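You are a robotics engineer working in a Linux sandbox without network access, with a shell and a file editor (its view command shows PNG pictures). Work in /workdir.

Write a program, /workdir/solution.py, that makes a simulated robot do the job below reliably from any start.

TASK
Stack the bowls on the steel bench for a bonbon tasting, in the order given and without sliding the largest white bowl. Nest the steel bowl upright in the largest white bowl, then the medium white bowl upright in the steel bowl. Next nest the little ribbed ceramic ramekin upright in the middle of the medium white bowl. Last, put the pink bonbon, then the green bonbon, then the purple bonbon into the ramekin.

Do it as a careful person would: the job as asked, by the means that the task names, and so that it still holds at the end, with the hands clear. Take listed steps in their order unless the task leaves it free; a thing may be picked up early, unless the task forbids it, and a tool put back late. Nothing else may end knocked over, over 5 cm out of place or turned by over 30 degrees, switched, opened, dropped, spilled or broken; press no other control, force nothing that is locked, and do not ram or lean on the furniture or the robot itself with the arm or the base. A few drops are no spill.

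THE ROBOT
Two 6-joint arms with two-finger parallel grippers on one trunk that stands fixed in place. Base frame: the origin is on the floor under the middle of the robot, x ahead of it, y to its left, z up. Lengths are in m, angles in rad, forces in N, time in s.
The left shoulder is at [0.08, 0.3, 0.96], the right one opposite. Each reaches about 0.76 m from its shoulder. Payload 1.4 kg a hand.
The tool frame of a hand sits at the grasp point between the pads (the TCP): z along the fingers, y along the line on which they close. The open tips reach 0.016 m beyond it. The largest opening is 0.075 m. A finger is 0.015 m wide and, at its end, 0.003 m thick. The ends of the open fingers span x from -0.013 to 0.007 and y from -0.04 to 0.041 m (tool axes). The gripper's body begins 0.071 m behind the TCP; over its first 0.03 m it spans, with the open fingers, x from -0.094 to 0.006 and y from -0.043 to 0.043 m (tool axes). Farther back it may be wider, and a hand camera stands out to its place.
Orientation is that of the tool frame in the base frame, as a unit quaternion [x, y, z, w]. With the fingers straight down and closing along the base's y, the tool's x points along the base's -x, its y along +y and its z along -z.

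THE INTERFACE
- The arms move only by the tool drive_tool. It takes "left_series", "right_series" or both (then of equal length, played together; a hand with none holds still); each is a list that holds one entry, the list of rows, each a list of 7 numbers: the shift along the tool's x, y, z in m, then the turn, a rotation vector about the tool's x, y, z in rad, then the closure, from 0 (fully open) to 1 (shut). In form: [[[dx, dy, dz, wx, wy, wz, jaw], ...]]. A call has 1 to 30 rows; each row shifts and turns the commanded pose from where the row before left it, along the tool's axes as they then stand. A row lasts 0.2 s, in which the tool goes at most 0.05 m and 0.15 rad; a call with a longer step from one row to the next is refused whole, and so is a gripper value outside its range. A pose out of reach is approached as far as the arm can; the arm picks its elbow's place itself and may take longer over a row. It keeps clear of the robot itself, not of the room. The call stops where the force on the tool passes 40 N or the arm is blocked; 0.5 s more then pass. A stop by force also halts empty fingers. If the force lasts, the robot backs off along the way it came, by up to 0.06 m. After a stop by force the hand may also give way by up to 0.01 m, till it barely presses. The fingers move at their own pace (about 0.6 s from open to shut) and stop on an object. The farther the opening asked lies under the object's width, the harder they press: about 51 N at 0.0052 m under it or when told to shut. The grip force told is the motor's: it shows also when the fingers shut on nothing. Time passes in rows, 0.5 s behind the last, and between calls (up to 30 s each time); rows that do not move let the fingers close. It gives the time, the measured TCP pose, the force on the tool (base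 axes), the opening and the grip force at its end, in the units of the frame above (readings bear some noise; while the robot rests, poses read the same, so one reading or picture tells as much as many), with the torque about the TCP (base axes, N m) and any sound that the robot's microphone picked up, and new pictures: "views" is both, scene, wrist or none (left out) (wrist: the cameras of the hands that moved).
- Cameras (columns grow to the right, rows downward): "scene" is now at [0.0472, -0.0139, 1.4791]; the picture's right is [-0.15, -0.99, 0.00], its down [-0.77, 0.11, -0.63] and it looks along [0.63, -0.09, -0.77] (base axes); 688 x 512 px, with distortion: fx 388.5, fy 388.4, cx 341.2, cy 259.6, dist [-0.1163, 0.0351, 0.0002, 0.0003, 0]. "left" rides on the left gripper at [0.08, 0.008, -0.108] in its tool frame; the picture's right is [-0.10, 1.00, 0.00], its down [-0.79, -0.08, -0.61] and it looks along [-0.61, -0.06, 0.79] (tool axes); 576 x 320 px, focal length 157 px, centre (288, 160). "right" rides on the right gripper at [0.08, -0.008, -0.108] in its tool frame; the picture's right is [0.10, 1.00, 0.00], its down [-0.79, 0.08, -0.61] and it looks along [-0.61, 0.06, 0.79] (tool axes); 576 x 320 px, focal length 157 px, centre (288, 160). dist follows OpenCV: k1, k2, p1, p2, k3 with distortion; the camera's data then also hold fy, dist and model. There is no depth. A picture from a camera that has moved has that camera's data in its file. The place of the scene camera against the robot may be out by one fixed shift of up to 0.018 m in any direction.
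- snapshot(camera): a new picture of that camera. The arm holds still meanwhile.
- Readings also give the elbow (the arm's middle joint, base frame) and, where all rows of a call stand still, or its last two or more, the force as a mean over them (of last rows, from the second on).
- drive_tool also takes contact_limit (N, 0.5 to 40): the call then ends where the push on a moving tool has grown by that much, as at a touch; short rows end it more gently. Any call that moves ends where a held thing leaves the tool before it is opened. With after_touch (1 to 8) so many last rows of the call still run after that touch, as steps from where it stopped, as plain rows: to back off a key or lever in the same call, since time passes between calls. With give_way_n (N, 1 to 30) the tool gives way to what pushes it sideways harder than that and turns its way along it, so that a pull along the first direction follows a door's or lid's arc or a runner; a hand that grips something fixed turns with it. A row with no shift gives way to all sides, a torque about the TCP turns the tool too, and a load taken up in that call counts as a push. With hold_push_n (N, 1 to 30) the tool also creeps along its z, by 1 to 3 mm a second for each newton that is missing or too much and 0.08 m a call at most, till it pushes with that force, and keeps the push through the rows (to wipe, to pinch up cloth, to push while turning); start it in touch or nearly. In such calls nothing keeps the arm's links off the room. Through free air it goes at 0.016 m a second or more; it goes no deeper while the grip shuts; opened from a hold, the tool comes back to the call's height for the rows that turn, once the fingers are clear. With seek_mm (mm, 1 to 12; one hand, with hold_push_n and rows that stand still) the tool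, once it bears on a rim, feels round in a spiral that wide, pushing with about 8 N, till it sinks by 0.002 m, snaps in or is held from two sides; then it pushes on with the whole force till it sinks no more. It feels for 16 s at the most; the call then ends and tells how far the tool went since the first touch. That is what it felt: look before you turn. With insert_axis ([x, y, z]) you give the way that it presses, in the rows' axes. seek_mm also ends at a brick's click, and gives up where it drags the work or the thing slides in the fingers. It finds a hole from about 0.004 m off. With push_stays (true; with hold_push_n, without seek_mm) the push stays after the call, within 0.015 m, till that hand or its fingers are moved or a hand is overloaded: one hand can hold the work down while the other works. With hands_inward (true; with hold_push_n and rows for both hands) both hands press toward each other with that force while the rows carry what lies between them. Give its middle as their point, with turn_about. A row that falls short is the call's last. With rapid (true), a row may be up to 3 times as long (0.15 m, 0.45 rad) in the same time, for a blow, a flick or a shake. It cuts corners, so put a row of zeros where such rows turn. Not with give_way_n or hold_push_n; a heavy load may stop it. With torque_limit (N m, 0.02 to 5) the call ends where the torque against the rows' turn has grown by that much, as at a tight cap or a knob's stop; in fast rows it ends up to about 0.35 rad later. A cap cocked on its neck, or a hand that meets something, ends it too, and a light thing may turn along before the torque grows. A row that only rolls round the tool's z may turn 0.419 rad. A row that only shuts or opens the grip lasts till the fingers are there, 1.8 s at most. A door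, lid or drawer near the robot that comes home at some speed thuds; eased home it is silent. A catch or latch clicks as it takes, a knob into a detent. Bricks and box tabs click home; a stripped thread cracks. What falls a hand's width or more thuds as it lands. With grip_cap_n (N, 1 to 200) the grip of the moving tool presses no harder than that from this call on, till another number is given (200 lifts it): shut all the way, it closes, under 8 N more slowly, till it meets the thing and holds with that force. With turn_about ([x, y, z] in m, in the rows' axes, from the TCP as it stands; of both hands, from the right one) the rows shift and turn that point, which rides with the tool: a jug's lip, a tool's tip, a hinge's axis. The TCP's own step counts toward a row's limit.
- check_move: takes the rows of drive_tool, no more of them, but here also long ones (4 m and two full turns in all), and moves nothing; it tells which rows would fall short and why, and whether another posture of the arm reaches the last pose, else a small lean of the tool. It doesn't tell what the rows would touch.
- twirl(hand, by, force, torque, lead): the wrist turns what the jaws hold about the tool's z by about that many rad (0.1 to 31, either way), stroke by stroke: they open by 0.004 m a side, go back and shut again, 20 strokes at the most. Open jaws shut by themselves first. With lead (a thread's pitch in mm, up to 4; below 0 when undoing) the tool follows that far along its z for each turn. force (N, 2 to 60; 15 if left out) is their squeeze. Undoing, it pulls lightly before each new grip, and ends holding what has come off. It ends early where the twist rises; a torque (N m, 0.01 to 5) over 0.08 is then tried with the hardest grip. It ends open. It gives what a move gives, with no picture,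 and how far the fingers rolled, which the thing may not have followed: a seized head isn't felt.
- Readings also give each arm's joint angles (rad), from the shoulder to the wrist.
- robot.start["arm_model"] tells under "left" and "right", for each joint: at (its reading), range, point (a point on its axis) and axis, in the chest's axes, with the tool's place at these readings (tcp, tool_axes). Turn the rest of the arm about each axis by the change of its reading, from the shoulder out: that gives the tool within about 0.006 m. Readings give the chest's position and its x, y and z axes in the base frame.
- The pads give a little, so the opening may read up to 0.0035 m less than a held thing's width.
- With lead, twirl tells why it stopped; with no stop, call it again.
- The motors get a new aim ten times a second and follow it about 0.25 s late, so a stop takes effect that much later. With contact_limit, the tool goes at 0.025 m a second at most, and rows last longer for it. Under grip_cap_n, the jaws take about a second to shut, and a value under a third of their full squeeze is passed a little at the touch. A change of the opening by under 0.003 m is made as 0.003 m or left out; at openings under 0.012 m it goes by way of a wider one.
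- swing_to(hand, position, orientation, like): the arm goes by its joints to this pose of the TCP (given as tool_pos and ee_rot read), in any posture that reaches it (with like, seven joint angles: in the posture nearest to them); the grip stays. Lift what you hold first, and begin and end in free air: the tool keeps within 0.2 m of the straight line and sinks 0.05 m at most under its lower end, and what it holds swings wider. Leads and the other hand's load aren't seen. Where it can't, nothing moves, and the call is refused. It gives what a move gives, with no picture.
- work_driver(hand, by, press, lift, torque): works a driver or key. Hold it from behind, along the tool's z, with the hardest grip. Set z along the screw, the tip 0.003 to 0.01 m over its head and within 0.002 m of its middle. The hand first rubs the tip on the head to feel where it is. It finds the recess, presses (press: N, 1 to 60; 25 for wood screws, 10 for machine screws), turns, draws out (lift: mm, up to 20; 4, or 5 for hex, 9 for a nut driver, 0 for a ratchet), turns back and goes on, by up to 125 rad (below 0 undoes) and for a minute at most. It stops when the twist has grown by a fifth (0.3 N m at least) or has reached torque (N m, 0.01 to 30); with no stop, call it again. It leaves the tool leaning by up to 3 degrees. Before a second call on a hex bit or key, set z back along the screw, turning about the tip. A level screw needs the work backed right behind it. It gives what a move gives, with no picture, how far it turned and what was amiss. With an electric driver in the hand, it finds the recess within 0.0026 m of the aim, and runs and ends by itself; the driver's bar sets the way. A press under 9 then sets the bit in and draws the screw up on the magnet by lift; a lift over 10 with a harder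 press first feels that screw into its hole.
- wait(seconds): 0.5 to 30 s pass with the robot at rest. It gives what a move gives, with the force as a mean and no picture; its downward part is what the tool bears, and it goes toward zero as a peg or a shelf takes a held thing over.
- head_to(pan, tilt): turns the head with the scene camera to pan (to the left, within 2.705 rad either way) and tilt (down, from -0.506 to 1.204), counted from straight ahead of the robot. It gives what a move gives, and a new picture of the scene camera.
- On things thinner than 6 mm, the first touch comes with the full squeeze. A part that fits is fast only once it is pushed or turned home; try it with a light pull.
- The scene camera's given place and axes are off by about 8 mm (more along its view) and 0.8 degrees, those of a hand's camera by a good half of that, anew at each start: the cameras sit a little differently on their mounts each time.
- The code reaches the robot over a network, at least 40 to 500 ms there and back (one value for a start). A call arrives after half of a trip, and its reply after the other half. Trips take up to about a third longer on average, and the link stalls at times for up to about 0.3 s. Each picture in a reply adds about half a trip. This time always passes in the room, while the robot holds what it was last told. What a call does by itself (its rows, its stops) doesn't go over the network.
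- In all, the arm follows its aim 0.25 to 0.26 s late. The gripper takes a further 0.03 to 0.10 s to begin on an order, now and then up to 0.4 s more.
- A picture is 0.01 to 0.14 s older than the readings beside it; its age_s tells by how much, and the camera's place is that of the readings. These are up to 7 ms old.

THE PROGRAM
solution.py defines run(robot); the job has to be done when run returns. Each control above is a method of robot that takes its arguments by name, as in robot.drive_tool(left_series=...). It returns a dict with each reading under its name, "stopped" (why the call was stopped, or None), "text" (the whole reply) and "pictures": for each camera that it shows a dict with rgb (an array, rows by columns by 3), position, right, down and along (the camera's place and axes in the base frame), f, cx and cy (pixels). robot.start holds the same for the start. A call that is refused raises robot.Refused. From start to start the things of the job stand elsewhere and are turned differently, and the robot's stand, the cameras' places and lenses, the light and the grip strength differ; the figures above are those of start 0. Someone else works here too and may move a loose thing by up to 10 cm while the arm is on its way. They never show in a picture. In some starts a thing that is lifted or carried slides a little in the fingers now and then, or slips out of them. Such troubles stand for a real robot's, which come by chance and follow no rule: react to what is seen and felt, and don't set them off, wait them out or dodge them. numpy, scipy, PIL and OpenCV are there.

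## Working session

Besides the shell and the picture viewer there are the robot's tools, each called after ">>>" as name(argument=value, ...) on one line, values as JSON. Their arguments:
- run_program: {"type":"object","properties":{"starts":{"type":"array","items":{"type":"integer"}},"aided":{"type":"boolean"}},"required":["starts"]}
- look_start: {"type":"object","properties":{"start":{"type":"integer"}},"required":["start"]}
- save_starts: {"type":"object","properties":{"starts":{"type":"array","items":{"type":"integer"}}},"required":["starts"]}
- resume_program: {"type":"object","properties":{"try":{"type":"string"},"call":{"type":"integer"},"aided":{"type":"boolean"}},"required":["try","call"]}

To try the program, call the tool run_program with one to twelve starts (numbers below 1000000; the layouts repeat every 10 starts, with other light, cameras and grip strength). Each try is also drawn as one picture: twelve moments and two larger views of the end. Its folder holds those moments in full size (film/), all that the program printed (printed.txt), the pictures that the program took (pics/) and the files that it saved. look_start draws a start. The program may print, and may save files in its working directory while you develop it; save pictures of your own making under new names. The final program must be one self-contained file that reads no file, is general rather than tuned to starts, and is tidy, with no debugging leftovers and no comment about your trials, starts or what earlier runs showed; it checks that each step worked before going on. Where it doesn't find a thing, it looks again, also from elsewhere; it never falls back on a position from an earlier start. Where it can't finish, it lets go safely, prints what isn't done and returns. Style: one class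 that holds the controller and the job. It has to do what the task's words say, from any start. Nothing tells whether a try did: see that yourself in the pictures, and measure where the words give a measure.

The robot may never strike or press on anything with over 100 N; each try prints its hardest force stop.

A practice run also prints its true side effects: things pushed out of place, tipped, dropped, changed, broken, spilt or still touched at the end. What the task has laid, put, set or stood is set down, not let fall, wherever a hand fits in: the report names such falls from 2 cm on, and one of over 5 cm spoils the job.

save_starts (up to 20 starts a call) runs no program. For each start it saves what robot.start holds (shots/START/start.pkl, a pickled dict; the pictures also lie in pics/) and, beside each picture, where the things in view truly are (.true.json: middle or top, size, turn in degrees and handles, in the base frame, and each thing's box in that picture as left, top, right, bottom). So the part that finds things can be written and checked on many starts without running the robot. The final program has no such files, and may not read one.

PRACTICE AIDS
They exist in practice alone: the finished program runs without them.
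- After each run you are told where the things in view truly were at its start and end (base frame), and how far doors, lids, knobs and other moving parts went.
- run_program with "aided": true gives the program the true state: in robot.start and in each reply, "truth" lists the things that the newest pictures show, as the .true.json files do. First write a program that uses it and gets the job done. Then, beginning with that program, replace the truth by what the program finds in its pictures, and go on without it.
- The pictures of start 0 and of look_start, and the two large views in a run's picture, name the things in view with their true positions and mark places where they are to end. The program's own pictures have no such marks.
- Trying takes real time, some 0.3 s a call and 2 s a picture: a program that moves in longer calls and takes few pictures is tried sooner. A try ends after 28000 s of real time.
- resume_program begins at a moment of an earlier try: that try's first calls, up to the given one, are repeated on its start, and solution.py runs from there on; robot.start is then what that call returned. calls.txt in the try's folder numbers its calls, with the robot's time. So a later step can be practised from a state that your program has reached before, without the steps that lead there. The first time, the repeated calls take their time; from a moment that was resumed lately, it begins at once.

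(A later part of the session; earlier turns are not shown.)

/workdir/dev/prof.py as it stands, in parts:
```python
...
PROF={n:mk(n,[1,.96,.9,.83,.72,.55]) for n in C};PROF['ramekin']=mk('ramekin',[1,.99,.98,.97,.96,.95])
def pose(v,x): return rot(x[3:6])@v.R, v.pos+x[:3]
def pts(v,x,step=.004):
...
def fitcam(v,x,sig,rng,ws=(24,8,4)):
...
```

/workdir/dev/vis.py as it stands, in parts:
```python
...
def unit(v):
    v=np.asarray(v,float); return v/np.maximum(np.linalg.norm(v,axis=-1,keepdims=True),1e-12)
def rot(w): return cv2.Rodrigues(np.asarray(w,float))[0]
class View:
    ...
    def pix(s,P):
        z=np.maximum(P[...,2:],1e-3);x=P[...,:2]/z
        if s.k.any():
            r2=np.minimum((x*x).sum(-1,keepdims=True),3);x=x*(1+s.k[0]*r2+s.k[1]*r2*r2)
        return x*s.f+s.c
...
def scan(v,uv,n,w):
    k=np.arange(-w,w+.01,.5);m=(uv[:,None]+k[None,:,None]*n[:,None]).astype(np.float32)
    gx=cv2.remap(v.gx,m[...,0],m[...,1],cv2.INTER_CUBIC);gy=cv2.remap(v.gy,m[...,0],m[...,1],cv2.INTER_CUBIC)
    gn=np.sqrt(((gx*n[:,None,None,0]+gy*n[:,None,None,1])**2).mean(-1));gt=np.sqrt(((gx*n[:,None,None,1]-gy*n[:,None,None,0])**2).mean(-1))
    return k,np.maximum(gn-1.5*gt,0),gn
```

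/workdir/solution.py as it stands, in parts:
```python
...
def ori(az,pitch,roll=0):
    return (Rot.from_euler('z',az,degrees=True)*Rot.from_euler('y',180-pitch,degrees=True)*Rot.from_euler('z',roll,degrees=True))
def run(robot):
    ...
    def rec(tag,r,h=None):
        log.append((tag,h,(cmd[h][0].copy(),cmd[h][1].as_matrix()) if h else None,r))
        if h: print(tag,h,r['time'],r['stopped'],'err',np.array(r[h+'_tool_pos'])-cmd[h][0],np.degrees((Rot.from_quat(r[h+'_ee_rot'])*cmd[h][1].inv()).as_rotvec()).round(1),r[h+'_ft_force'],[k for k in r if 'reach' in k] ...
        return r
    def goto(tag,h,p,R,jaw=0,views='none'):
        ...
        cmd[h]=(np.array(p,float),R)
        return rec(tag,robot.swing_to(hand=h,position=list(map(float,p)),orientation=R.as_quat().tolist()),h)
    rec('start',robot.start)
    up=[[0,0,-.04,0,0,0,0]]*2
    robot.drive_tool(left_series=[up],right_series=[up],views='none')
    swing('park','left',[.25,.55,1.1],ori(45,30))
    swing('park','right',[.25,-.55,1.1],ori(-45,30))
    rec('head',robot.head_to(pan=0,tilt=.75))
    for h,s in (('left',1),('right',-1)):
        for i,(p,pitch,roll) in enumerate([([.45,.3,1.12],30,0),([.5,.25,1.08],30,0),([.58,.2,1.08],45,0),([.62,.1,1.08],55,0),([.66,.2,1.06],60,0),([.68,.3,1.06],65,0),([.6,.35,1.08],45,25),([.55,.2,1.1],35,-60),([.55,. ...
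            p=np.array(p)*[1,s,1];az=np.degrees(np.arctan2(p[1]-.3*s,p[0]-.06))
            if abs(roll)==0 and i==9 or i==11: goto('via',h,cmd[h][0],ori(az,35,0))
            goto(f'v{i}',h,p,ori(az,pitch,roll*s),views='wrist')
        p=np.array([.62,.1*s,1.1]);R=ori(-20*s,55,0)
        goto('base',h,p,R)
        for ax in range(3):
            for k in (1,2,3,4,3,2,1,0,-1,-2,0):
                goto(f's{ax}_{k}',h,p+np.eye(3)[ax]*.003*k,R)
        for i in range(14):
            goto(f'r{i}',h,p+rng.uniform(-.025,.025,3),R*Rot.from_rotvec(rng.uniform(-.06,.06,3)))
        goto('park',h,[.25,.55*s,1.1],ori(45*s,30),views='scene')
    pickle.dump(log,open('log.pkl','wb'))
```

View /tmp/a.png

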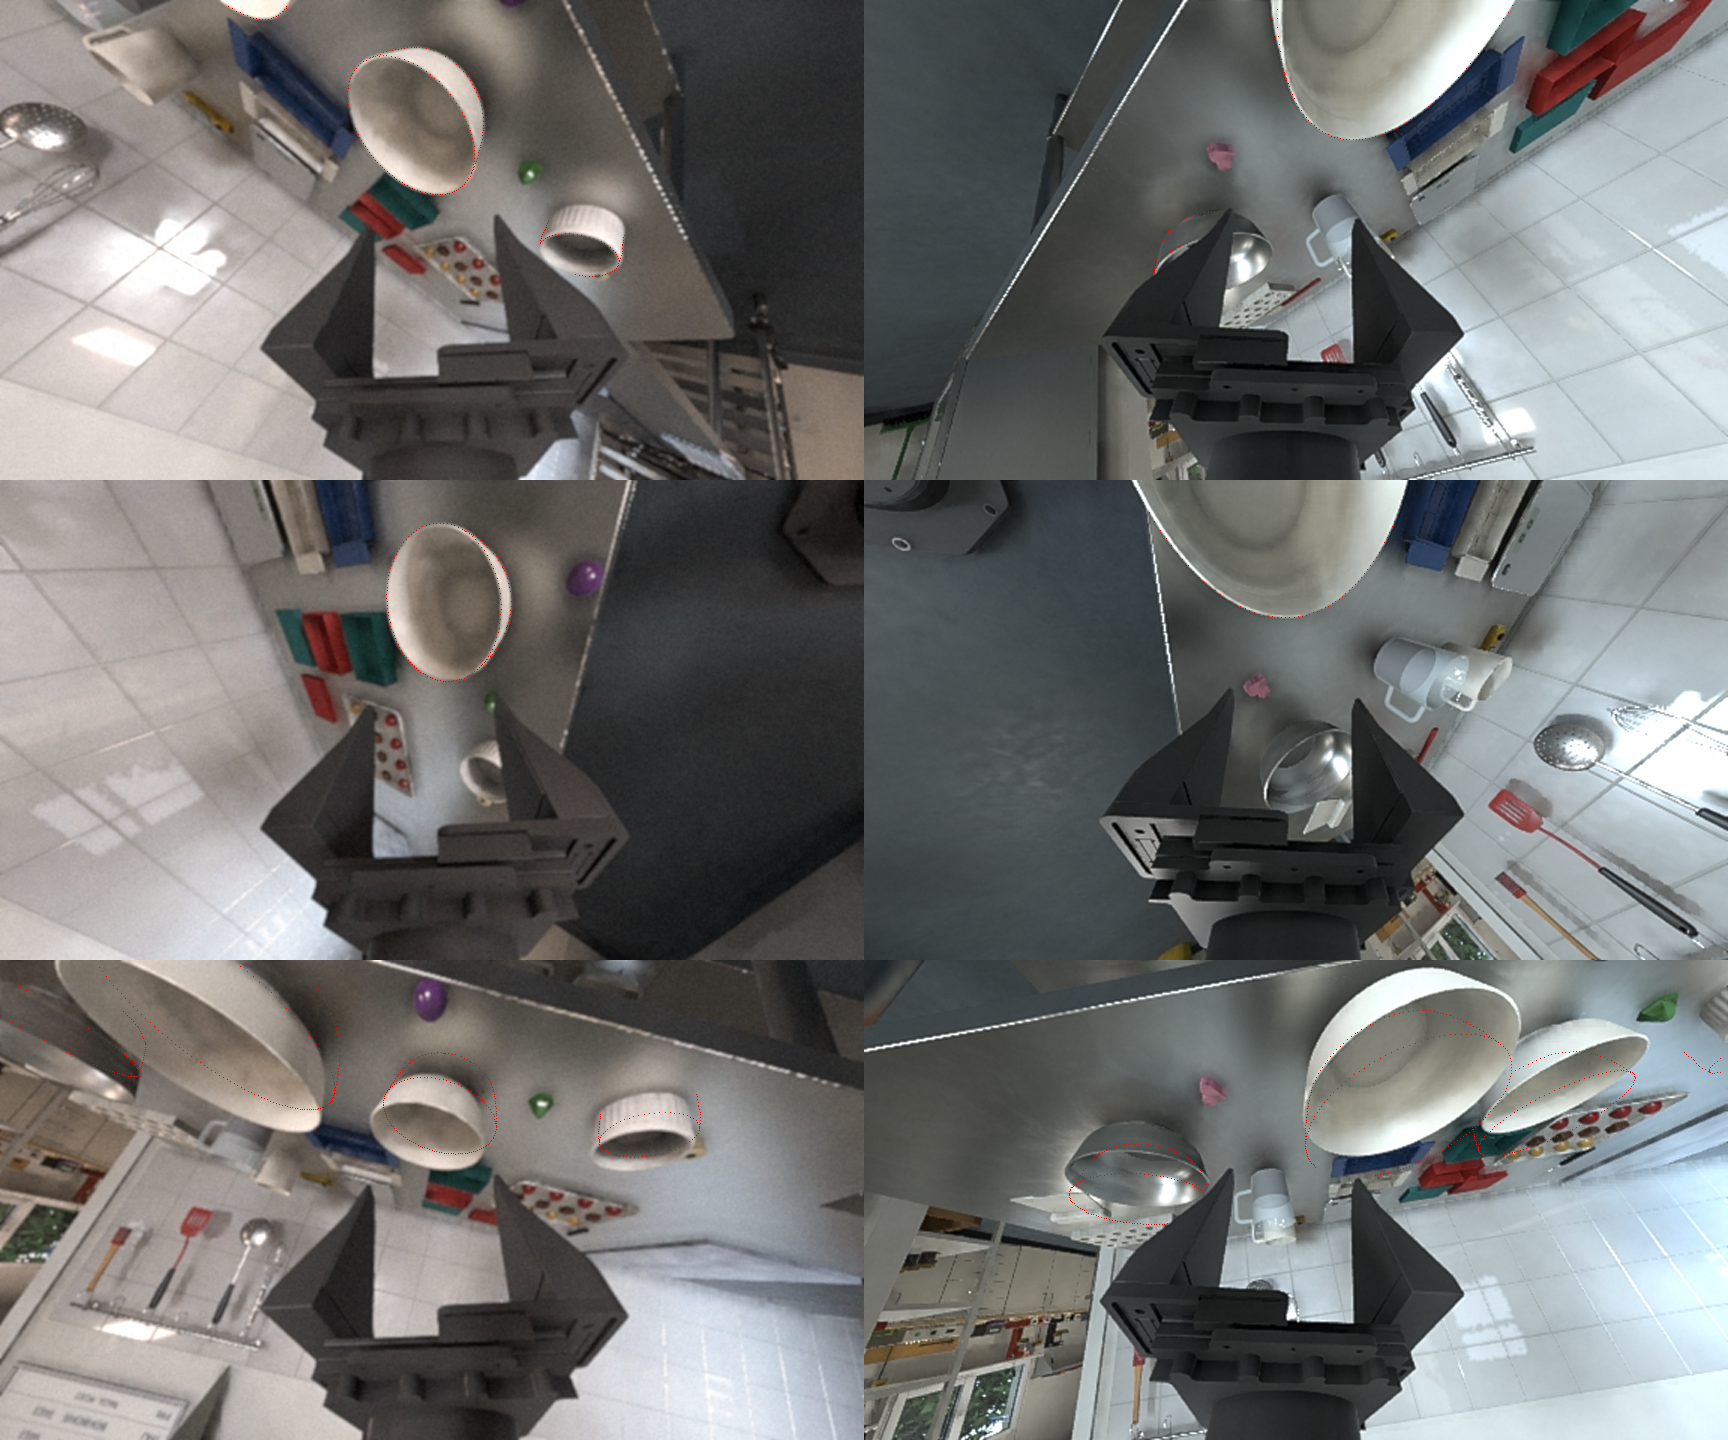

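```bash
cd /workdir/dev && cat > prof3.py <<'EOF'
import os;os.environ['OMP_NUM_THREADS']='1';os.environ['OPENBLAS_NUM_THREADS']='1'
from prof import *
import prof,kin
for n,p in {'large':[[99.2, 86.8], [95.3, 64.5], [89.5, 43.0], [84.6, 30.1], [73.5, 17.2], [60.7, 6.9]],'steel':[[85.0, 75.4], [80.4, 57.0], [75.8, 38.0], [71.6, 26.6], [62.2, 15.2], [46.2, 6.1]],'medium':[[74.7, 72], [71.9, 53.2], [67.5, 35.5], [63.6, 24.8], [54.6, 14.2], [40.0, 5.7]],'ramekin':[[44, 47], [44.6, 34.5], [43.5, 23.0], [43.6, 16.1], [43.3, 9.2], [42.8, 3.7]]}.items(): PROF[n]=np.array(p)/1e3
rng=np.random.default_rng(0)
def score(v,x):
    o=pts(v,x);P,uv,n=[np.vstack([a[i] for a in o]) for i in (1,2,3)]
    k,S,_=scan(v,uv,n,1);S=S.max(1);return (S/(S+4)).mean(),len(S)
out=[]
for tag,h,c,r in log:
    if h and h in r.get('pictures',{}) and tag not in('v4','v5'):
        v=View(r['pictures'][h]);best=[]
        for t in range(10):
            x=rng.normal(size=6)*[.006,.006,.012,.02,.04,.02]
            try: x=fitcam(v,x,np.array([.015]*3+[.05]*3),rng,ws=(20,8,4));best.append((score(v,x),x))
            except Exception as e: pass
        best.sort(key=lambda a:-a[0][0]);s,x=best[0]
        R,e=pose(v,x);tcp=e+rot(x[3:])@(np.array(r[h+'_tool_pos'])-v.pos)
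        print(h,tag.ljust(4),'%.2f %d'%s,sum(b[0][0]>s[0]-.03 for b in best),'tcp',((tcp-r[h+'_tool_pos'])*1e3).round(1),'rot world',np.degrees(x[3:]).round(1),'q',np.delete(r[h+'_joint angles'],2).round(2),'F',r[h+'_ft_force'],r[h+'_ft_torque'],flush=True)
        out.append((tag,h,r,x,s))
pickle.dump(out,open('/tmp/res.pkl','wb'))
EOF
time python3 prof3.py
```

```text
left v0   0.69 633 10 tcp [-3.7 -0.4  2.4] rot world [-0.9 -3.   0.4] q [-0.01  0.29  0.95  1.38  1.57 -0.  ] F [2.3, 0.9, 3.1] [0.01, 0.07, 0.05]
left v1   0.67 646 9 tcp [-3.9 -0.3  2.3] rot world [-1.1 -2.6  0.7] q [ 0.1   0.44  0.9   1.28  1.56 -0.  ] F [-7.0, 1.3, -5.3] [-0.01, 0.04, -0.04]
left v2   0.69 445 10 tcp [-6.2  0.1  4.8] rot world [-1.1 -2.6  0.5] q [0.19 0.53 0.88 0.94 1.57 0.  ] F [5.2, -1.4, 4.6] [0.0, 0.14, 0.03]
left v3   0.67 354 7 tcp [-4.1 -1.   5.3] rot world [-1.4 -2.2  0. ] q [0.34 0.66 0.79 0.73 1.57 0.  ] F [-10.5, 4.1, -5.9] [-0.05, 0.02, -0.01]
left v6   0.73 419 7 tcp [-6.5  0.4  5.4] rot world [-0.7 -3.1 -0. ] q [-0.05  0.6   0.8   0.95  1.6  -0.4 ] F [-10.5, -0.9, -6.1] [-0.02, -0.09, -0.03]
left v7   0.75 272 10 tcp [-8.1  1.9 -5.1] rot world [-1.3 -1.9  0.3] q [0.11 0.59 0.7  1.25 1.52 0.97] F [1.1, 1.0, -1.3] [0.04, 0.02, -0.06]
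left v8   0.82 171 10 tcp [-4.1 -4.8  5.8] rot world [-0.2 -3.5 -0.2] q [0.1  0.41 1.04 1.09 1.51 1.66] F [9.6, -0.6, 5.4] [0.04, 0.11, -0.09]
left v9   0.70 560 9 tcp [-13.2  -0.7 -21. ] rot world [-0.6  0.   0.5] q [0.21 0.41 0.89 1.19 1.56 0.46] F [-0.3, 0.2, -0.1] [-0.03, -0.06, -0.08]
left v10  0.71 619 3 tcp [-1.4 -2.6 24.2] rot world [-2.6 -6.2  0.4] q [0.3  0.75 0.31 1.45 1.6  0.04] F [3.8, -1.7, 0.0] [0.04, 0.08, 0.08]
left v11  0.67 541 9 tcp [-8.2  1.9 -6. ] rot world [-0.6 -1.6  0.6] q [-0.22  0.38  1.03  1.34  1.37 -0.3 ] F [-1.1, -1.4, -2.4] [0.07, 0.0, 0.08]
left v12  0.56 211 9 tcp [18.9 -7.8  6.6] rot world [-0.  -3.  -2.3] q [-0.27  0.01  2.08  0.32  1.24 -0.26] F [6.0, 1.8, 0.9] [-0.02, 0.13, -0.02]
left v13  0.53 157 5 tcp [-2.6 -0.   3. ] rot world [-1.2 -3.5  0.2] q [ 0.19 -0.09  2.14  0.31  1.25 -0.24] F [-0.7, 0.2, -0.6] [-0.03, 0.01, -0.08]
left v14  0.62 625 9 tcp [-6.3 -1.   2.5] rot world [-0.8 -3.5  0.6] q [-0.02  0.08  1.34  1.14  1.28 -0.31] F [-4.7, -0.5, -4.7] [0.0, -0.12, 0.05]
right v0   0.72 555 7 tcp [-5.8  1.9 -7.2] rot world [-2.1  4.3  1.1] q [-0.    0.28  0.96  1.38  1.57  0.01] F [-8.1, -0.6, -8.2] [-0.01, -0.11, -0.06]
right v1   0.75 544 8 tcp [-4.  -2.5 -8.1] rot world [-2.6  4.4  1.3] q [0.11 0.44 0.9  1.27 1.57 0.01] F [-7.6, -1.1, -4.7] [0.02, -0.01, -0.01]
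right v2   0.75 569 4 tcp [ -3.   -2.3 -15.2] rot world [-3.4  4.4  0.9] q [0.19 0.53 0.9  0.93 1.57 0.  ] F [6.2, 1.5, 4.7] [-0.05, 0.1, 0.01]
right v3   0.79 329 2 tcp [  0.4  -3.9 -18.9] rot world [-4.3  3.5  0.6] q [0.34 0.67 0.77 0.73 1.57 0.01] F [-11.0, -3.9, -6.5] [0.07, -0.03, 0.05]
right v6   0.74 426 3 tcp [ -2.3   4.8 -13.4] rot world [-1.9  4.9  0.8] q [-0.05  0.59  0.8   0.94  1.59 -0.4 ] F [-5.3, 1.5, -2.9] [0.04, -0.09, -0.03]
right v7   0.72 155 8 tcp [-2.   0.  -6.2] rot world [-2.3 -1.1  0.7] q [0.11 0.61 0.67 1.28 1.53 0.97] F [11.6, 1.4, 7.0] [-0.05, 0.07, 0.05]
right v8   0.84 68 7 tcp [  0.2   0.5 -18.9] rot world [-0.9  4.4  0.7] q [0.1  0.42 1.04 1.09 1.51 1.65] F [8.5, 1.4, 5.3] [-0.1, 0.07, 0.01]
right v9   0.75 591 10 tcp [ 3.8 -0.7  3.9] rot world [-2.7  1.7  1.2] q [0.22 0.45 0.86 1.24 1.57 0.47] F [9.8, 1.2, 7.0] [0.04, 0.11, 0.12]
right v10  0.32 572 1 tcp [  3.8  -3.6 -28.6] rot world [-6.4 -0.6  1.7] q [0.3  0.72 0.31 1.37 1.6  0.03] F [-3.6, -2.4, -3.4] [0.22, -0.49, -0.01]
right v11  0.71 498 7 tcp [-3.7  5.1 -1.5] rot world [-1.   3.   1.4] q [-0.22  0.38  0.99  1.34  1.36 -0.31] F [5.8, -1.0, 5.1] [-0.08, 0.01, -0.01]
right v12  0.60 186 2 tcp [ -8.9  -0.9 -13.7] rot world [-1.   4.4  0.5] q [-0.26  0.02  2.08  0.3   1.24 -0.26] F [6.4, -2.1, 1.0] [-0.02, 0.08, 0.07]
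right v13  0.79 97 2 tcp [ -1.1  -3.5 -17.4] rot world [-3.2  3.1  0.4] q [ 0.18 -0.08  2.15  0.3   1.25 -0.24] F [-3.5, -1.5, -2.0] [0.01, -0.02, -0.03]
right v14  0.69 530 9 tcp [-4.9  3.4 -9.4] rot world [-2.2  3.8  1.2] q [-0.02  0.08  1.34  1.13  1.27 -0.31] F [-6.3, 1.1, -6.7] [0.07, -0.11, 0.04]
real	1m29.855s
user	1m28.124s
sys	0m1.206s
```

```bash
cd /workdir && python3 - <<'EOF'
s=open('solution.py').read()
a=s.index("    for h,s in (('left',1)");b=s.index("    pickle.dump")
new='''    for h,s in (('left',1),('right',-1)):
        def look(tag,p,pitch,roll,daz=0):
            p=np.array(p)*[1,s,1];az=np.degrees(np.arctan2(p[1]-.3*s,p[0]-.06))+daz*s
            goto('m',h,p,ori(az,pitch,roll*s))
            r=robot.wait(seconds=.5);r['pictures']=robot.snapshot(camera=h)['pictures'];rec(tag,r,h)
        P=[.5,.22,1.08]
        for roll in (0,-15,-30,-45,-60,-30,0,20,40,0): look(f'roll{roll}',P,35,roll)
        for pitch in (28,42,50,35): look(f'pitch{pitch}',P,pitch,0)
        for x in (.44,.47,.53,.56): look(f'x{x}',[x,.22,1.08],38,0)
        for y in (.1,.16,.28,.34): look(f'y{y}',[.5,y,1.08],35,0)
        for z in (1.02,1.05,1.12): look(f'z{z}',[.48,.22,z],35,0)
        for d in (-20,20): look(f'daz{d}',P,38,0,d)
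        look('again',P,35,0)
        goto('park',h,[.25,.55*s,1.1],ori(45*s,30))
'''
open('solution.py','w').write(s[:a]+new+s[b:])
EOF
sed -i "s/        if h: print(tag,h,r\['time'\]/        if h and any('reach' in k for k in r): print(tag,h,r['time']/" solution.py
cd dev; python3 - <<'EOF'
import pickle,numpy as np
from scipy.spatial.transform import Rotation as Rot
for tag,h,r,x,s in pickle.load(open('/tmp/res.pkl','rb')):
    if tag in('v1','v7','v9','v10'):
        R=Rot.from_quat(r[h+'_ee_rot']);p=r['pictures'][h]
        print(h,tag,R.inv().apply(p['position']-r[h+'_tool_pos']).round(4),R.inv().apply(p['along']).round(3),p['age_s'])
EOF
```

```text
left v1 [ 0.0801  0.0088 -0.1077] [-0.608 -0.06   0.791] 0.018
left v7 [ 0.0797  0.0089 -0.1073] [-0.611 -0.06   0.789] 0.047
left v9 [ 0.0799  0.0089 -0.1076] [-0.609 -0.059  0.791] 0.03
left v10 [ 0.0804  0.0087 -0.1075] [-0.609 -0.059  0.791] 0.022
right v1 [ 0.0796 -0.008  -0.1083] [-0.609  0.061  0.791] 0.043
right v7 [ 0.0799 -0.0077 -0.1087] [-0.609  0.061  0.791] 0.042
right v9 [ 0.0795 -0.0076 -0.1086] [-0.609  0.06   0.791] 0.025
right v10 [ 0.0795 -0.0077 -0.1083] [-0.609  0.06   0.791] 0.017
```

>>> run_program(starts=[3], aided=true)

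```text
start 3: the program ran to its end; ended at 154 s after 174 calls; force stops 0; side effects: none; picture: runs/004_start3/film.png
truly, at the start (base frame, m): mixing bowl middle [0.675, -0.392, 0.938], turned 83.0 degrees; mixing bowl middle [0.584, -0.062, 0.943], turned 102.0 degrees; weighing bowl middle [0.64, 0.16, 0.935], turned 0.0 degrees; ramekin middle [0.587, 0.397, 0.923], turned -20.0 degrees; heart bonbon middle [0.601, -0.262, 0.907], turned 163.0 degrees; pointed bonbon middle [0.599, 0.286, 0.912], turned 10.0 degrees; domed bonbon middle [0.518, 0.139, 0.909], turned 81.0 degrees; round bonbon middle [0.6, 0.48, 0.91], turned 0.0 degrees; domed bonbon middle [0.829, 0.385, 0.913], turned -100.0 degrees
truly, at the end (base frame, m): mixing bowl middle [0.675, -0.392, 0.938], turned 83.0 degrees; mixing bowl middle [0.584, -0.062, 0.943], turned 102.0 degrees; weighing bowl middle [0.64, 0.16, 0.935], turned 0.0 degrees; ramekin middle [0.587, 0.397, 0.923], turned -20.0 degrees; heart bonbon middle [0.601, -0.262, 0.907], turned 163.0 degrees; pointed bonbon middle [0.599, 0.286, 0.912], turned 10.0 degrees; domed bonbon middle [0.518, 0.139, 0.909], turned 81.0 degrees; round bonbon middle [0.6, 0.48, 0.91], turned 0.0 degrees
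```

```bash
cd /workdir/dev && cat ../runs/004_start3/printed.txt | head; sed -e "s#^rng=np#log=pickle.load(open('../runs/004_start3/log.pkl','rb'))\nrng=np#" -e "s/range(10)/range(5)/" -e "s/,'F',r\[h+'_ft_force'\],r\[h+'_ft_torque'\]//" -e "s/tag.ljust(4)/tag.ljust(8)/" prof3.py > prof4.py; time python3 prof4.py
```

```text
left roll0    0.69 687 5 tcp [-3.6  0.2  2.4] rot world [-1.3 -3.   0.5] q [0.17 0.35 1.07 1.1  1.57 0.  ]
left roll-15  0.72 636 5 tcp [-3.7 -3.8  3.5] rot world [-1.1 -2.7  0.3] q [0.15 0.35 1.08 1.1  1.56 0.23]
left roll-30  0.72 490 4 tcp [-4.4 -3.6  3.2] rot world [-1.  -3.   0.3] q [0.13 0.34 1.12 1.09 1.54 0.48]
left roll-45  0.74 378 5 tcp [-5.5 -4.2  4.2] rot world [-0.8 -3.2  0.5] q [0.1  0.31 1.17 1.06 1.53 0.71]
left roll-60  0.79 273 5 tcp [-5.8 -2.   4.2] rot world [-1.1 -3.2  0.2] q [0.08 0.27 1.25 1.02 1.51 0.96]
left roll-30  0.72 487 5 tcp [-3.1 -1.1  3.5] rot world [-1.1 -2.9  0.5] q [0.12 0.32 1.13 1.08 1.54 0.48]
left roll0    0.69 683 4 tcp [-4.1 -0.9  2.2] rot world [-1.3 -3.1  0.6] q [0.18 0.35 1.08 1.1  1.57 0.01]
left roll20   0.67 486 4 tcp [-2.7  0.7  2.4] rot world [-1.6 -2.7  0.4] q [ 0.22  0.35  1.09  1.09  1.59 -0.31]
left roll40   0.75 174 4 tcp [-4.8 -2.   4.5] rot world [-1.1 -2.5  1.2] q [ 0.25  0.32  1.15  1.07  1.61 -0.63]
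left roll0    0.68 687 4 tcp [-4.3 -2.7  2.7] rot world [-1.2 -3.   0.2] q [ 0.18  0.35  1.07  1.11  1.58 -0.  ]
left pitch28  0.67 644 5 tcp [-4.1 -2.5  1.4] rot world [-1.3 -3.1  0.3] q [ 0.18  0.52  0.76  1.35  1.57 -0.  ]
left pitch42  0.68 666 4 tcp [-4.5 -2.8  3.4] rot world [-1.3 -3.   0.1] q [0.18 0.23 1.3  0.88 1.57 0.  ]
left pitch50  0.66 633 5 tcp [-4.7 -2.5  5.5] rot world [-1.2 -2.8 -0. ] q [0.18 0.1  1.53 0.65 1.57 0.  ]
left pitch35  0.68 676 4 tcp [-4.9 -2.5  2.4] rot world [-1.3 -3.1  0.3] q [0.18 0.34 1.09 1.1  1.57 0.  ]
left x0.44    0.64 645 4 tcp [-4.9 -1.   2.7] rot world [-1.3 -3.3  0.6] q [ 0.2   0.06  1.46  0.96  1.57 -0.  ]
left x0.47    0.67 676 4 tcp [-4.9 -2.7  3. ] rot world [-1.3 -3.1  0.1] q [ 0.19  0.16  1.35  0.97  1.57 -0.  ]
left x0.53    0.69 652 5 tcp [-4.7 -2.6  3.4] rot world [-1.2 -3.   0.1] q [0.17 0.42 1.   1.05 1.57 0.  ]
left x0.56    0.70 584 4 tcp [-4.1 -2.7  3.5] rot world [-1.1 -2.7  0.1] q [0.16 0.6  0.71 1.16 1.57 0.  ]
left y0.1     0.68 564 3 tcp [-4.5 -3.   1.6] rot world [-1.7 -2.7  0.6] q [ 0.42  0.56  0.79  1.19  1.57 -0.  ]
left y0.16    0.67 612 5 tcp [-3.9 -3.3  1.3] rot world [-1.5 -2.9  0.1] q [0.31 0.44 0.97 1.13 1.57 0.  ]
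left y0.28    0.71 548 4 tcp [-4.1 -2.1  3.2] rot world [-1.  -2.8  0.3] q [0.05 0.33 1.12 1.09 1.58 0.  ]
left y0.34    0.72 393 4 tcp [-5.5 -0.   3.1] rot world [-0.7 -3.1  0.4] q [-0.09  0.33  1.12  1.09  1.58  0.  ]
left z1.02    0.57 480 4 tcp [-3.  -0.5  3.1] rot world [-1.3 -2.6  0.5] q [ 0.18  0.22  1.5   0.82  1.57 -0.  ]
left z1.05    0.62 600 3 tcp [-4.4 -2.   3.4] rot world [-1.2 -3.   0.6] q [ 0.18  0.22  1.38  0.93  1.57 -0.  ]
left z1.12    0.68 706 4 tcp [-4.9  0.2  2.1] rot world [-1.4 -3.1  0.4] q [ 0.18  0.35  0.89  1.28  1.57 -0.  ]
left daz-20   0.65 564 4 tcp [-2.6 -1.2  2.1] rot world [-1.1 -2.8  0.2] q [ 0.12  0.34  1.13  1.06  1.33 -0.32]
left daz20    0.69 464 2 tcp [-3.7 -2.2  3.2] rot world [-1.4 -2.9  0.3] q [0.24 0.32 1.14 1.05 1.82 0.32]
left again    0.68 686 5 tcp [-3.9 -3.2  3.1] rot world [-1.2 -2.8  0.2] q [0.18 0.35 1.08 1.1  1.58 0.  ]
right roll0    0.74 632 4 tcp [ -3.1  -2.4 -10.9] rot world [-3.1  4.1  0.9] q [0.17 0.35 1.07 1.09 1.57 0.  ]
right roll-15  0.75 560 3 tcp [ -3.8   0.2 -10.3] rot world [-3.   4.4  1.4] q [0.15 0.35 1.07 1.1  1.56 0.23]
right roll-30  0.76 468 3 tcp [ -3.7   1.4 -11.3] rot world [-2.9  4.1  1.4] q [0.13 0.35 1.11 1.09 1.54 0.47]
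right roll-45  0.81 262 1 tcp [ -4.4   1.7 -12.5] rot world [-2.8  3.7  1.3] q [0.1  0.32 1.17 1.06 1.53 0.72]
right roll-60  0.84 132 2 tcp [ -5.5   4.6 -12.2] rot world [-3.1  3.5  0.9] q [0.08 0.28 1.23 1.03 1.52 0.96]
right roll-30  0.76 482 2 tcp [ -3.4  -2.  -10. ] rot world [-2.7  4.2  1.1] q [0.12 0.32 1.13 1.08 1.53 0.48]
right roll0    0.73 628 3 tcp [ -3.5  -2.3 -10.7] rot world [-3.1  4.   1. ] q [0.18 0.35 1.07 1.11 1.56 0.01]
right roll20   0.71 478 1 tcp [ -2.2  -3.3 -11. ] rot world [-3.4  4.3  1. ] q [ 0.22  0.35  1.1   1.09  1.59 -0.31]
right roll40   0.74 169 4 tcp [  2.2  -3.4 -13.8] rot world [-3.8  4.   1.6] q [ 0.25  0.32  1.15  1.07  1.61 -0.64]
right roll0    0.75 626 1 tcp [ -4.   -0.2 -10.1] rot world [-3.3  4.   1.3] q [ 0.18  0.35  1.08  1.1   1.58 -0.01]
right pitch28  0.74 604 3 tcp [-4.5 -0.1 -8.3] rot world [-3.1  4.2  1.5] q [ 0.18  0.52  0.77  1.35  1.58 -0.  ]
right pitch42  0.73 640 4 tcp [ -2.5  -0.5 -13.2] rot world [-3.3  4.3  1.1] q [ 0.18  0.23  1.29  0.89  1.57 -0.  ]
right pitch50  0.71 657 2 tcp [ -1.5   0.1 -16.1] rot world [-3.5  4.3  0.8] q [0.18 0.1  1.54 0.65 1.57 0.  ]
right pitch35  0.74 629 5 tcp [ -3.3  -0.5 -10.6] rot world [-3.2  4.   1.4] q [ 0.18  0.34  1.09  1.09  1.57 -0.  ]
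right x0.44    0.69 563 5 tcp [ -2.9  -0.9 -11.3] rot world [-3.5  4.1  0.9] q [ 0.2   0.06  1.45  0.98  1.57 -0.  ]
right x0.47    0.72 623 2 tcp [ -3.4   0.5 -11.3] rot world [-3.4  4.1  1.2] q [0.2  0.16 1.35 0.97 1.57 0.  ]
right x0.53    0.74 645 1 tcp [ -2.4   0.7 -11.7] rot world [-3.2  4.2  1.4] q [0.17 0.42 1.   1.05 1.57 0.  ]
right x0.56    0.75 608 3 tcp [ -4.1  -0.1 -12.9] rot world [-3.1  4.   1.3] q [0.16 0.6  0.72 1.15 1.57 0.  ]
right y0.1     0.73 446 2 tcp [ -1.3  -6.2 -13.6] rot world [-4.5  3.1  1.2] q [0.43 0.55 0.78 1.19 1.57 0.  ]
right y0.16    0.74 552 2 tcp [ -3.   -2.4 -11.9] rot world [-3.9  3.8  1.4] q [ 0.31  0.44  0.97  1.14  1.57 -0.  ]
right y0.28    0.72 533 2 tcp [ -4.6   2.9 -10.2] rot world [-2.4  4.5  1.3] q [ 0.05  0.34  1.11  1.09  1.57 -0.  ]
right y0.34    0.74 396 4 tcp [ -4.3   4.5 -10.8] rot world [-1.4  4.6  1.3] q [-0.09  0.34  1.12  1.09  1.57 -0.  ]
right z1.02    0.71 460 5 tcp [ -3.3  -1.7 -11.2] rot world [-3.2  4.1  1. ] q [0.18 0.22 1.49 0.83 1.57 0.  ]
right z1.05    0.71 570 2 tcp [-3.6 -2.  -9.8] rot world [-3.2  4.1  1. ] q [0.18 0.22 1.36 0.94 1.57 0.  ]
right z1.12    0.75 656 3 tcp [-3.4 -1.8 -9.7] rot world [-3.3  4.2  1. ] q [0.18 0.36 0.88 1.29 1.57 0.  ]
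right daz-20   0.70 493 2 tcp [ -2.2  -0.3 -11.4] rot world [-2.9  4.   1.3] q [ 0.12  0.34  1.11  1.08  1.33 -0.32]
right daz20    0.76 492 1 tcp [ -1.2  -4.6 -10.9] rot world [-3.2  4.6  1.2] q [0.24 0.32 1.13 1.06 1.82 0.33]
right again    0.74 631 1 tcp [ -3.6   0.7 -10.3] rot world [-3.3  4.1  1.2] q [0.19 0.34 1.08 1.1  1.58 0.01]
real	2m0.240s
user	1m57.845s
sys	0m2.061s
```

```bash
cd /workdir/dev && cp /tmp/res.pkl res4.pkl && cat > an2.py <<'EOF'
import pickle,numpy as np,kin
from vis import *
from scipy.optimize import least_squares
np.set_printoptions(precision=2,suppress=True,linewidth=200)
D=pickle.load(open('res4.pkl','rb'))
for H in ('left','right'):
    I=[(tag,r,View(r['pictures'][h]),x,s) for tag,h,r,x,s in D if h==H]
    Q=np.array([np.delete(r[H+'_joint angles'],2) for t,r,v,x,s in I]);dq=np.diff(np.vstack([Q[0]-[1,0,0,0,0,0],Q]),axis=0)
    def res(b,show=False):
        out=[];play=np.zeros(6)
        for (tag,r,v,x,s),d in zip(I,dq):
            play=np.clip(play-d,-np.abs(b[12:]),np.abs(b[12:]))
            p0=np.array(r[H+'_tool_pos']);R0=Rot.from_quat(r[H+'_ee_rot']).as_matrix();q=kin.ik(H,p0,R0)
            cl=R0.T@(v.pos-p0);Rl=R0.T@v.R
            p,R=kin.fk(H,q+b[:6]+play);Rt,et=rot(x[3:6])@v.R, v.pos+x[:3]
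            dr=Rot.from_matrix(Rt@(R@rot(b[9:12])@Rl).T).as_rotvec();dp=et-(p+R@(cl+b[6:9]))
            dt=dp+np.cross(dr,p-et)
            if s[1]>300: out+=[*dt/.001,*dr/.004]
        out=np.array(out)
        if show: print('rms mm',out.reshape(-1,6).std(0)*[1,1,1,.23,.23,.23])
        return np.r_[out,b[:6]/.05,b[6:9]/.003,b[9:12]/.005,b[12:]/.004]
    for k in (0,1):
        f=(lambda b:res(b)) if k else (lambda b:res(np.r_[b[:12],np.zeros(6)]))
        b=least_squares(f,np.r_[np.zeros(12),np.ones(6)*.002]).x
        if not k: b[12:]=0
        print(H,'offsets deg',np.degrees(b[:6]),'mount',(b[6:9]*1e3),np.degrees(b[9:12]),'play',b[12:]*1e3);res(b,True)
EOF
python3 an2.py; cd ..; python3 -c "
import pickle,cv2,numpy as np
log=pickle.load(open('runs/004_start3/log.pkl','rb'))
ims=[]
for H in ('left','right'):
    a=np.stack([r['pictures'][H]['rgb'] for t,h,c,r in log if h==H and H in r.get('pictures',{})]).astype(float)
    m=a.mean(0)[120:300,150:430,::-1];ims.append(cv2.resize((255*(m/255)**.6).astype(np.uint8),None,fx=4,fy=4,interpolation=cv2.INTER_CUBIC))
cv2.imwrite('/tmp/a.png',np.vstack(ims))
"
```

```text
left offsets deg [ 0.26 -1.97  1.71 -2.17 -0.17  0.88] mount [7.72 1.16 2.93] [ 0.08 -0.66 -0.01] play [0. 0. 0. 0. 0. 0.]
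rms mm [0.74 1.48 1.36 0.13 0.18 0.18]
left offsets deg [ 0.2  -1.78  1.47 -2.04 -0.23  0.81] mount [8.07 0.89 2.57] [ 0.05 -0.74 -0.05] play [ 1.73 -0.   -0.39  0.02  0.57  0.97]
rms mm [0.71 1.37 1.27 0.14 0.18 0.09]
right offsets deg [ 0.39  1.97 -1.42  3.46  1.52 -1.94] mount [-4.07  2.57 -0.19] [ 0.01  0.62 -0.07] play [0. 0. 0. 0. 0. 0.]
rms mm [0.92 1.96 1.33 0.18 0.13 0.18]
right offsets deg [ 0.31  2.27 -1.62  3.41  1.39 -1.97] mount [-3.49  2.74 -1.67] [ 0.07  0.56 -0.07] play [ 3.55  1.65 -0.    0.05  2.83  1.39]
rms mm [0.82 1.33 1.09 0.14 0.13 0.1 ]
```

View /tmp/a.png

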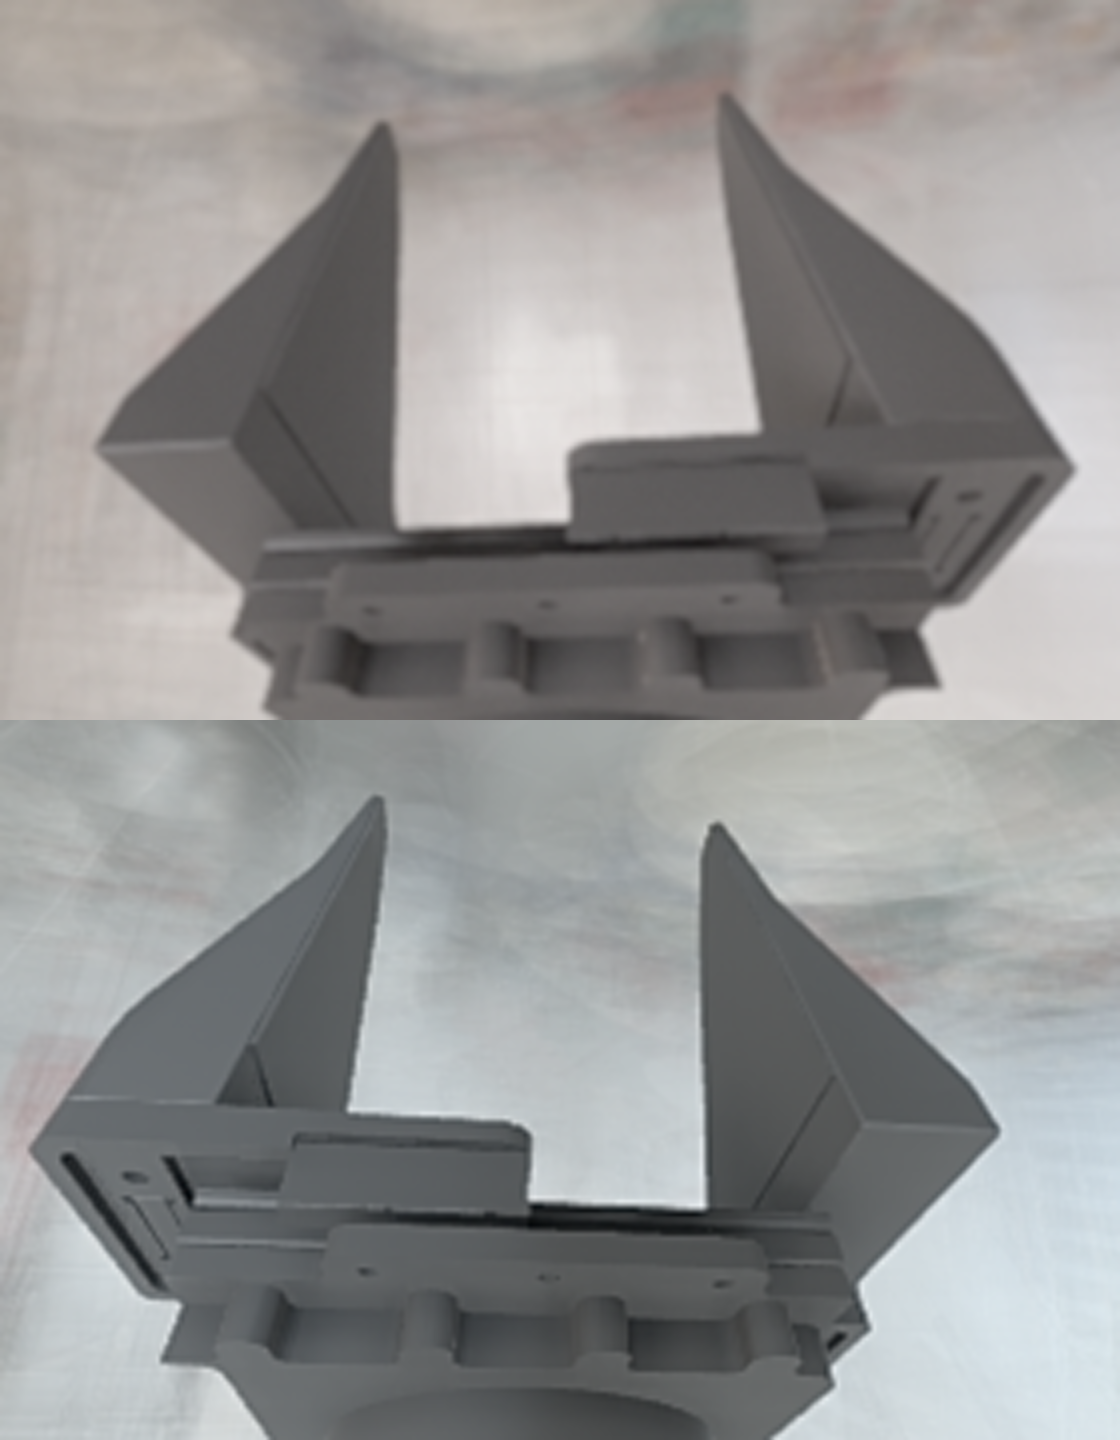

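>>> save_starts(starts=[20,21,22,23,24,25,26,27,28,29,30,31,32,33,34,35,36,37,38,39])

```text
shots/20: start.pkl, pics/000_scene.true.json, pics/000_right.true.json, pics/000_left.true.json
shots/21: start.pkl, pics/000_scene.true.json, pics/000_right.true.json, pics/000_left.true.json
shots/22: start.pkl, pics/000_scene.true.json, pics/000_right.true.json, pics/000_left.true.json
shots/23: start.pkl, pics/000_scene.true.json, pics/000_right.true.json, pics/000_left.true.json
shots/24: start.pkl, pics/000_scene.true.json, pics/000_right.true.json, pics/000_left.true.json
shots/25: start.pkl, pics/000_scene.true.json, pics/000_right.true.json, pics/000_left.true.json
shots/26: start.pkl, pics/000_scene.true.json, pics/000_right.true.json, pics/000_left.true.json
shots/27: start.pkl, pics/000_scene.true.json, pics/000_right.true.json, pics/000_left.true.json
shots/28: start.pkl, pics/000_scene.true.json, pics/000_right.true.json, pics/000_left.true.json
shots/29: start.pkl, pics/000_scene.true.json, pics/000_right.true.json, pics/000_left.true.json
shots/30: start.pkl, pics/000_scene.true.json, pics/000_right.true.json, pics/000_left.true.json
shots/31: start.pkl, pics/000_scene.true.json, pics/000_right.true.json, pics/000_left.true.json
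shots/32: start.pkl, pics/000_scene.true.json, pics/000_right.true.json, pics/000_left.true.json
shots/33: start.pkl, pics/000_scene.true.json, pics/000_right.true.json, pics/000_left.true.json
shots/34: start.pkl, pics/000_scene.true.json, pics/000_right.true.json, pics/000_left.true.json
shots/35: start.pkl, pics/000_scene.true.json, pics/000_right.true.json, pics/000_left.true.json
shots/36: start.pkl, pics/000_scene.true.json, pics/000_right.true.json, pics/000_left.true.json
shots/37: start.pkl, pics/000_scene.true.json, pics/000_right.true.json, pics/000_left.true.json
shots/38: start.pkl, pics/000_scene.true.json, pics/000_right.true.json, pics/000_left.true.json
shots/39: start.pkl, pics/000_scene.true.json, pics/000_right.true.json, pics/000_left.true.json
```

```bash
cd /workdir/dev && cat > fing.py <<'EOF'
import os;os.environ['OMP_NUM_THREADS']='1';os.environ['OPENBLAS_NUM_THREADS']='1'
import pickle,numpy as np,cv2
from vis import *
from scipy.optimize import least_squares
np.set_printoptions(precision=1,suppress=True,linewidth=200)
def cam(h):
    s=1 if h=='left' else -1
    a=unit([-.609,-.06*s,.791]);r=unit([-.099*s,.995,0]);r=unit(r-a*(r@a));return np.c_[r,np.cross(a,r),a],np.array([.08,.008*s,-.108])
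# nominal mount from data
items=[]
for i in range(40):
    s=pickle.load(open(f'../shots/{i}/start.pkl','rb'))
    for h in ('left','right'):
        v=View(s['pictures'][h]);Rt=Rot.from_quat(s[h+'_ee_rot']).as_matrix()
        items.append([h,v,Rt.T@v.R,Rt.T@(v.pos-s[h+'_tool_pos']),np.zeros(6)])
for h in('left','right'): print(h,np.mean([a[3] for a in items if a[0]==h],0)*1e3,np.std([a[3] for a in items if a[0]==h],0)*1e3)
def back(X,Y,axis,val):
    R,e=cam('left');d=R@np.array([(150+(X+.5)/4-.5-288)/157.4,(120+(Y+.5)/4-.5-2.5-160)/157.4,1]);return e+d*(val-e[axis])/d[axis]
O=np.array([back(X,Y,0,.006) for X,Y in[(730,95),(785,165),(880,240),(975,317),(1075,468)]]);I=np.array([back(X,Y,1,.0375) for X,Y in[(718,120),(735,270),(763,432)]])
print(O*1e3,I*1e3)
def model(O,I):
    P=[];T=[];W=[]
    n=len(O)+len(I)
    for L,o in((O,0),(I,len(O))):
        for j in range(len(L)-1):
            for u in np.linspace(.12,.88,6):
                w=np.zeros(n);w[o+j]=1-u;w[o+j+1]=u;W.append(w);T.append(unit(L[j+1]-L[j]))
    W=np.array(W);return W,np.array(T)
def proj(a,x,P): return a[1].pix((P-a[3]-x[:3])@(rot(x[3:])@a[2]))
rng=np.random.default_rng(0)
sig=np.array([.003]*3+[.005]*3)
for it in range(6):
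    W,T=model(O,I);V=np.vstack([O,I]);P=W@V;P=np.vstack([P,P*[1,-1,1]]);T=np.vstack([T,T*[1,-1,1]]);H=0;g=0;rms=[]
    for a in items:
        x=a[4];uv=proj(a,x,P);t=unit(proj(a,x,P+T*1e-3)-uv);n=np.c_[t[:,1],-t[:,0]]
        J=np.stack([((proj(a,x+d*1e-5,P)-uv)*n).sum(1)/1e-5 for d in np.eye(6)],1)
        if it==0:
            k,S,_=scan(a[1],uv,n,12);S=gaussian_filter1d(S/(S+4),2,axis=1);D=rng.normal(size=(20000,6))*sig*[1,1,1,0,0,0]
            sc=S[np.arange(len(J)),np.clip(np.rint((D@J.T+12)*2).astype(int),0,len(k)-1)].sum(1)-.5*((D/sig)**2).sum(1);a[4]=D[np.argmax(sc)];continue
        k,S,G=scan(a[1],uv,n,3);j=np.argmax((S*np.exp(-(k/2.5)**2))[:,1:-1],1)+1;i=np.arange(len(j));A,B,Cc=G[i,j-1],G[i,j],G[i,j+1]
        d=k[j]+.25*np.clip((A-Cc)/np.minimum(A-2*B+Cc,-1e-6),-2,2);w=S[i,j]/(S[i,j]+4)/(1+(d/.8)**2)/.5**2;rms.append(np.median(np.abs(d)))
        K=[]
        for m in range(len(V)):
            for ax in range(3):
                dV=np.zeros_like(V);dV[m,ax]=1e-5;dP=W@dV;K.append(((proj(a,x,P+np.vstack([dP,dP*[1,-1,1]]))-uv)*n).sum(1)/1e-5)
        K=np.array(K).T;A=J.T@(J*w[:,None])+np.diag(1/sig**2);b=J.T@(w*d)-x/sig**2;B=J.T@(K*w[:,None])
        a[4]=x+np.linalg.solve(A,b);H=H+K.T@(K*w[:,None])-B.T@np.linalg.solve(A,B);g=g+K.T@(w*d)-B.T@np.linalg.solve(A,b)
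    if it:
        pr=np.array([[.0001,.001,.0001]]*len(O)+[[.001,.00001,.0001]]*len(I)).ravel()
        V=V+np.linalg.solve(H+np.diag(1/pr**2),g).reshape(-1,3);O,I=V[:len(O)],V[len(O):];print('med',np.mean(rms),np.max(rms))
print(O*1e3,I*1e3,sep='\n')
X=np.array([a[4] for a in items]);print('mean',X.mean(0)*1e3,'std',X.std(0)*1e3,'max',np.abs(X).max(0)*1e3);print(X[6]*1e3,X[7]*1e3)
EOF
python3 fing.py
cat > rim.py <<'EOF'
import os;os.environ['OMP_NUM_THREADS']='1';os.environ['OPENBLAS_NUM_THREADS']='1'
import pickle,numpy as np,cv2
from vis import *
D=pickle.load(open('res4.pkl','rb'))
ims=[]
for H,T,box in(('right','x0.56',(0,0,576,150)),('left','x0.56',(0,0,576,150))):
    r=[a[2] for a in D if a[1]==H and a[0]==T][0]
    ims.append(cv2.resize(r['pictures'][H]['rgb'][:150,:,::-1][::-1,::-1],None,fx=3,fy=3,interpolation=cv2.INTER_CUBIC))
ims.append(cv2.resize(cv2.imread('../runs/002_start0/pics/040_right.png')[:150][::-1,::-1],None,fx=3,fy=3,interpolation=cv2.INTER_CUBIC))
cv2.imwrite('/tmp/a.png',np.vstack(ims))
EOF
python3 rim.py
```

```text
left [  79.8    7.9 -107. ] [1.  0.8 0.7]
right [  79.8   -7.9 -108.6] [0.4 0.2 0.4]
[[  6.   39.3  10.3]
 [  6.   43.6 -15.4]
 [  6.   52.4 -36.1]
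 [  6.   58.8 -51.9]
 [  6.   58.7 -73. ]] [[ -1.5  37.5  12.2]
 [-24.5  37.5 -12.5]
 [-39.5  37.5 -41.6]]
med 0.630176066928515 1.1523147797604028
med 0.5671784163509849 1.5
med 0.382997261017261 1.2456290259749523
med 0.3004645478487367 1.1997484788278612
med 0.2840059052001974 1.3316362922876652
[[  6.   38.9  10.3]
 [  6.3  43.6 -15.2]
 [  5.8  53.  -36.1]
 [  6.6  58.7 -52.2]
 [  6.3  59.  -73. ]]
[[-10.6  37.5  12.3]
 [-27.8  37.5 -12.3]
 [-46.7  37.5 -41.5]]
mean [-2.3  0.3  0.2 -2.8 -0.   0.6] std [3.6 2.8 4.6 3.9 2.6 2.5] max [ 9.9  8.8 13.9 15.4  8.2  8.7]
[ 0.9 -0.3  1.3 -1.5 -0.7  3. ] [-1.7  0.8 -0.7 -4.4  0.6  0. ]
```

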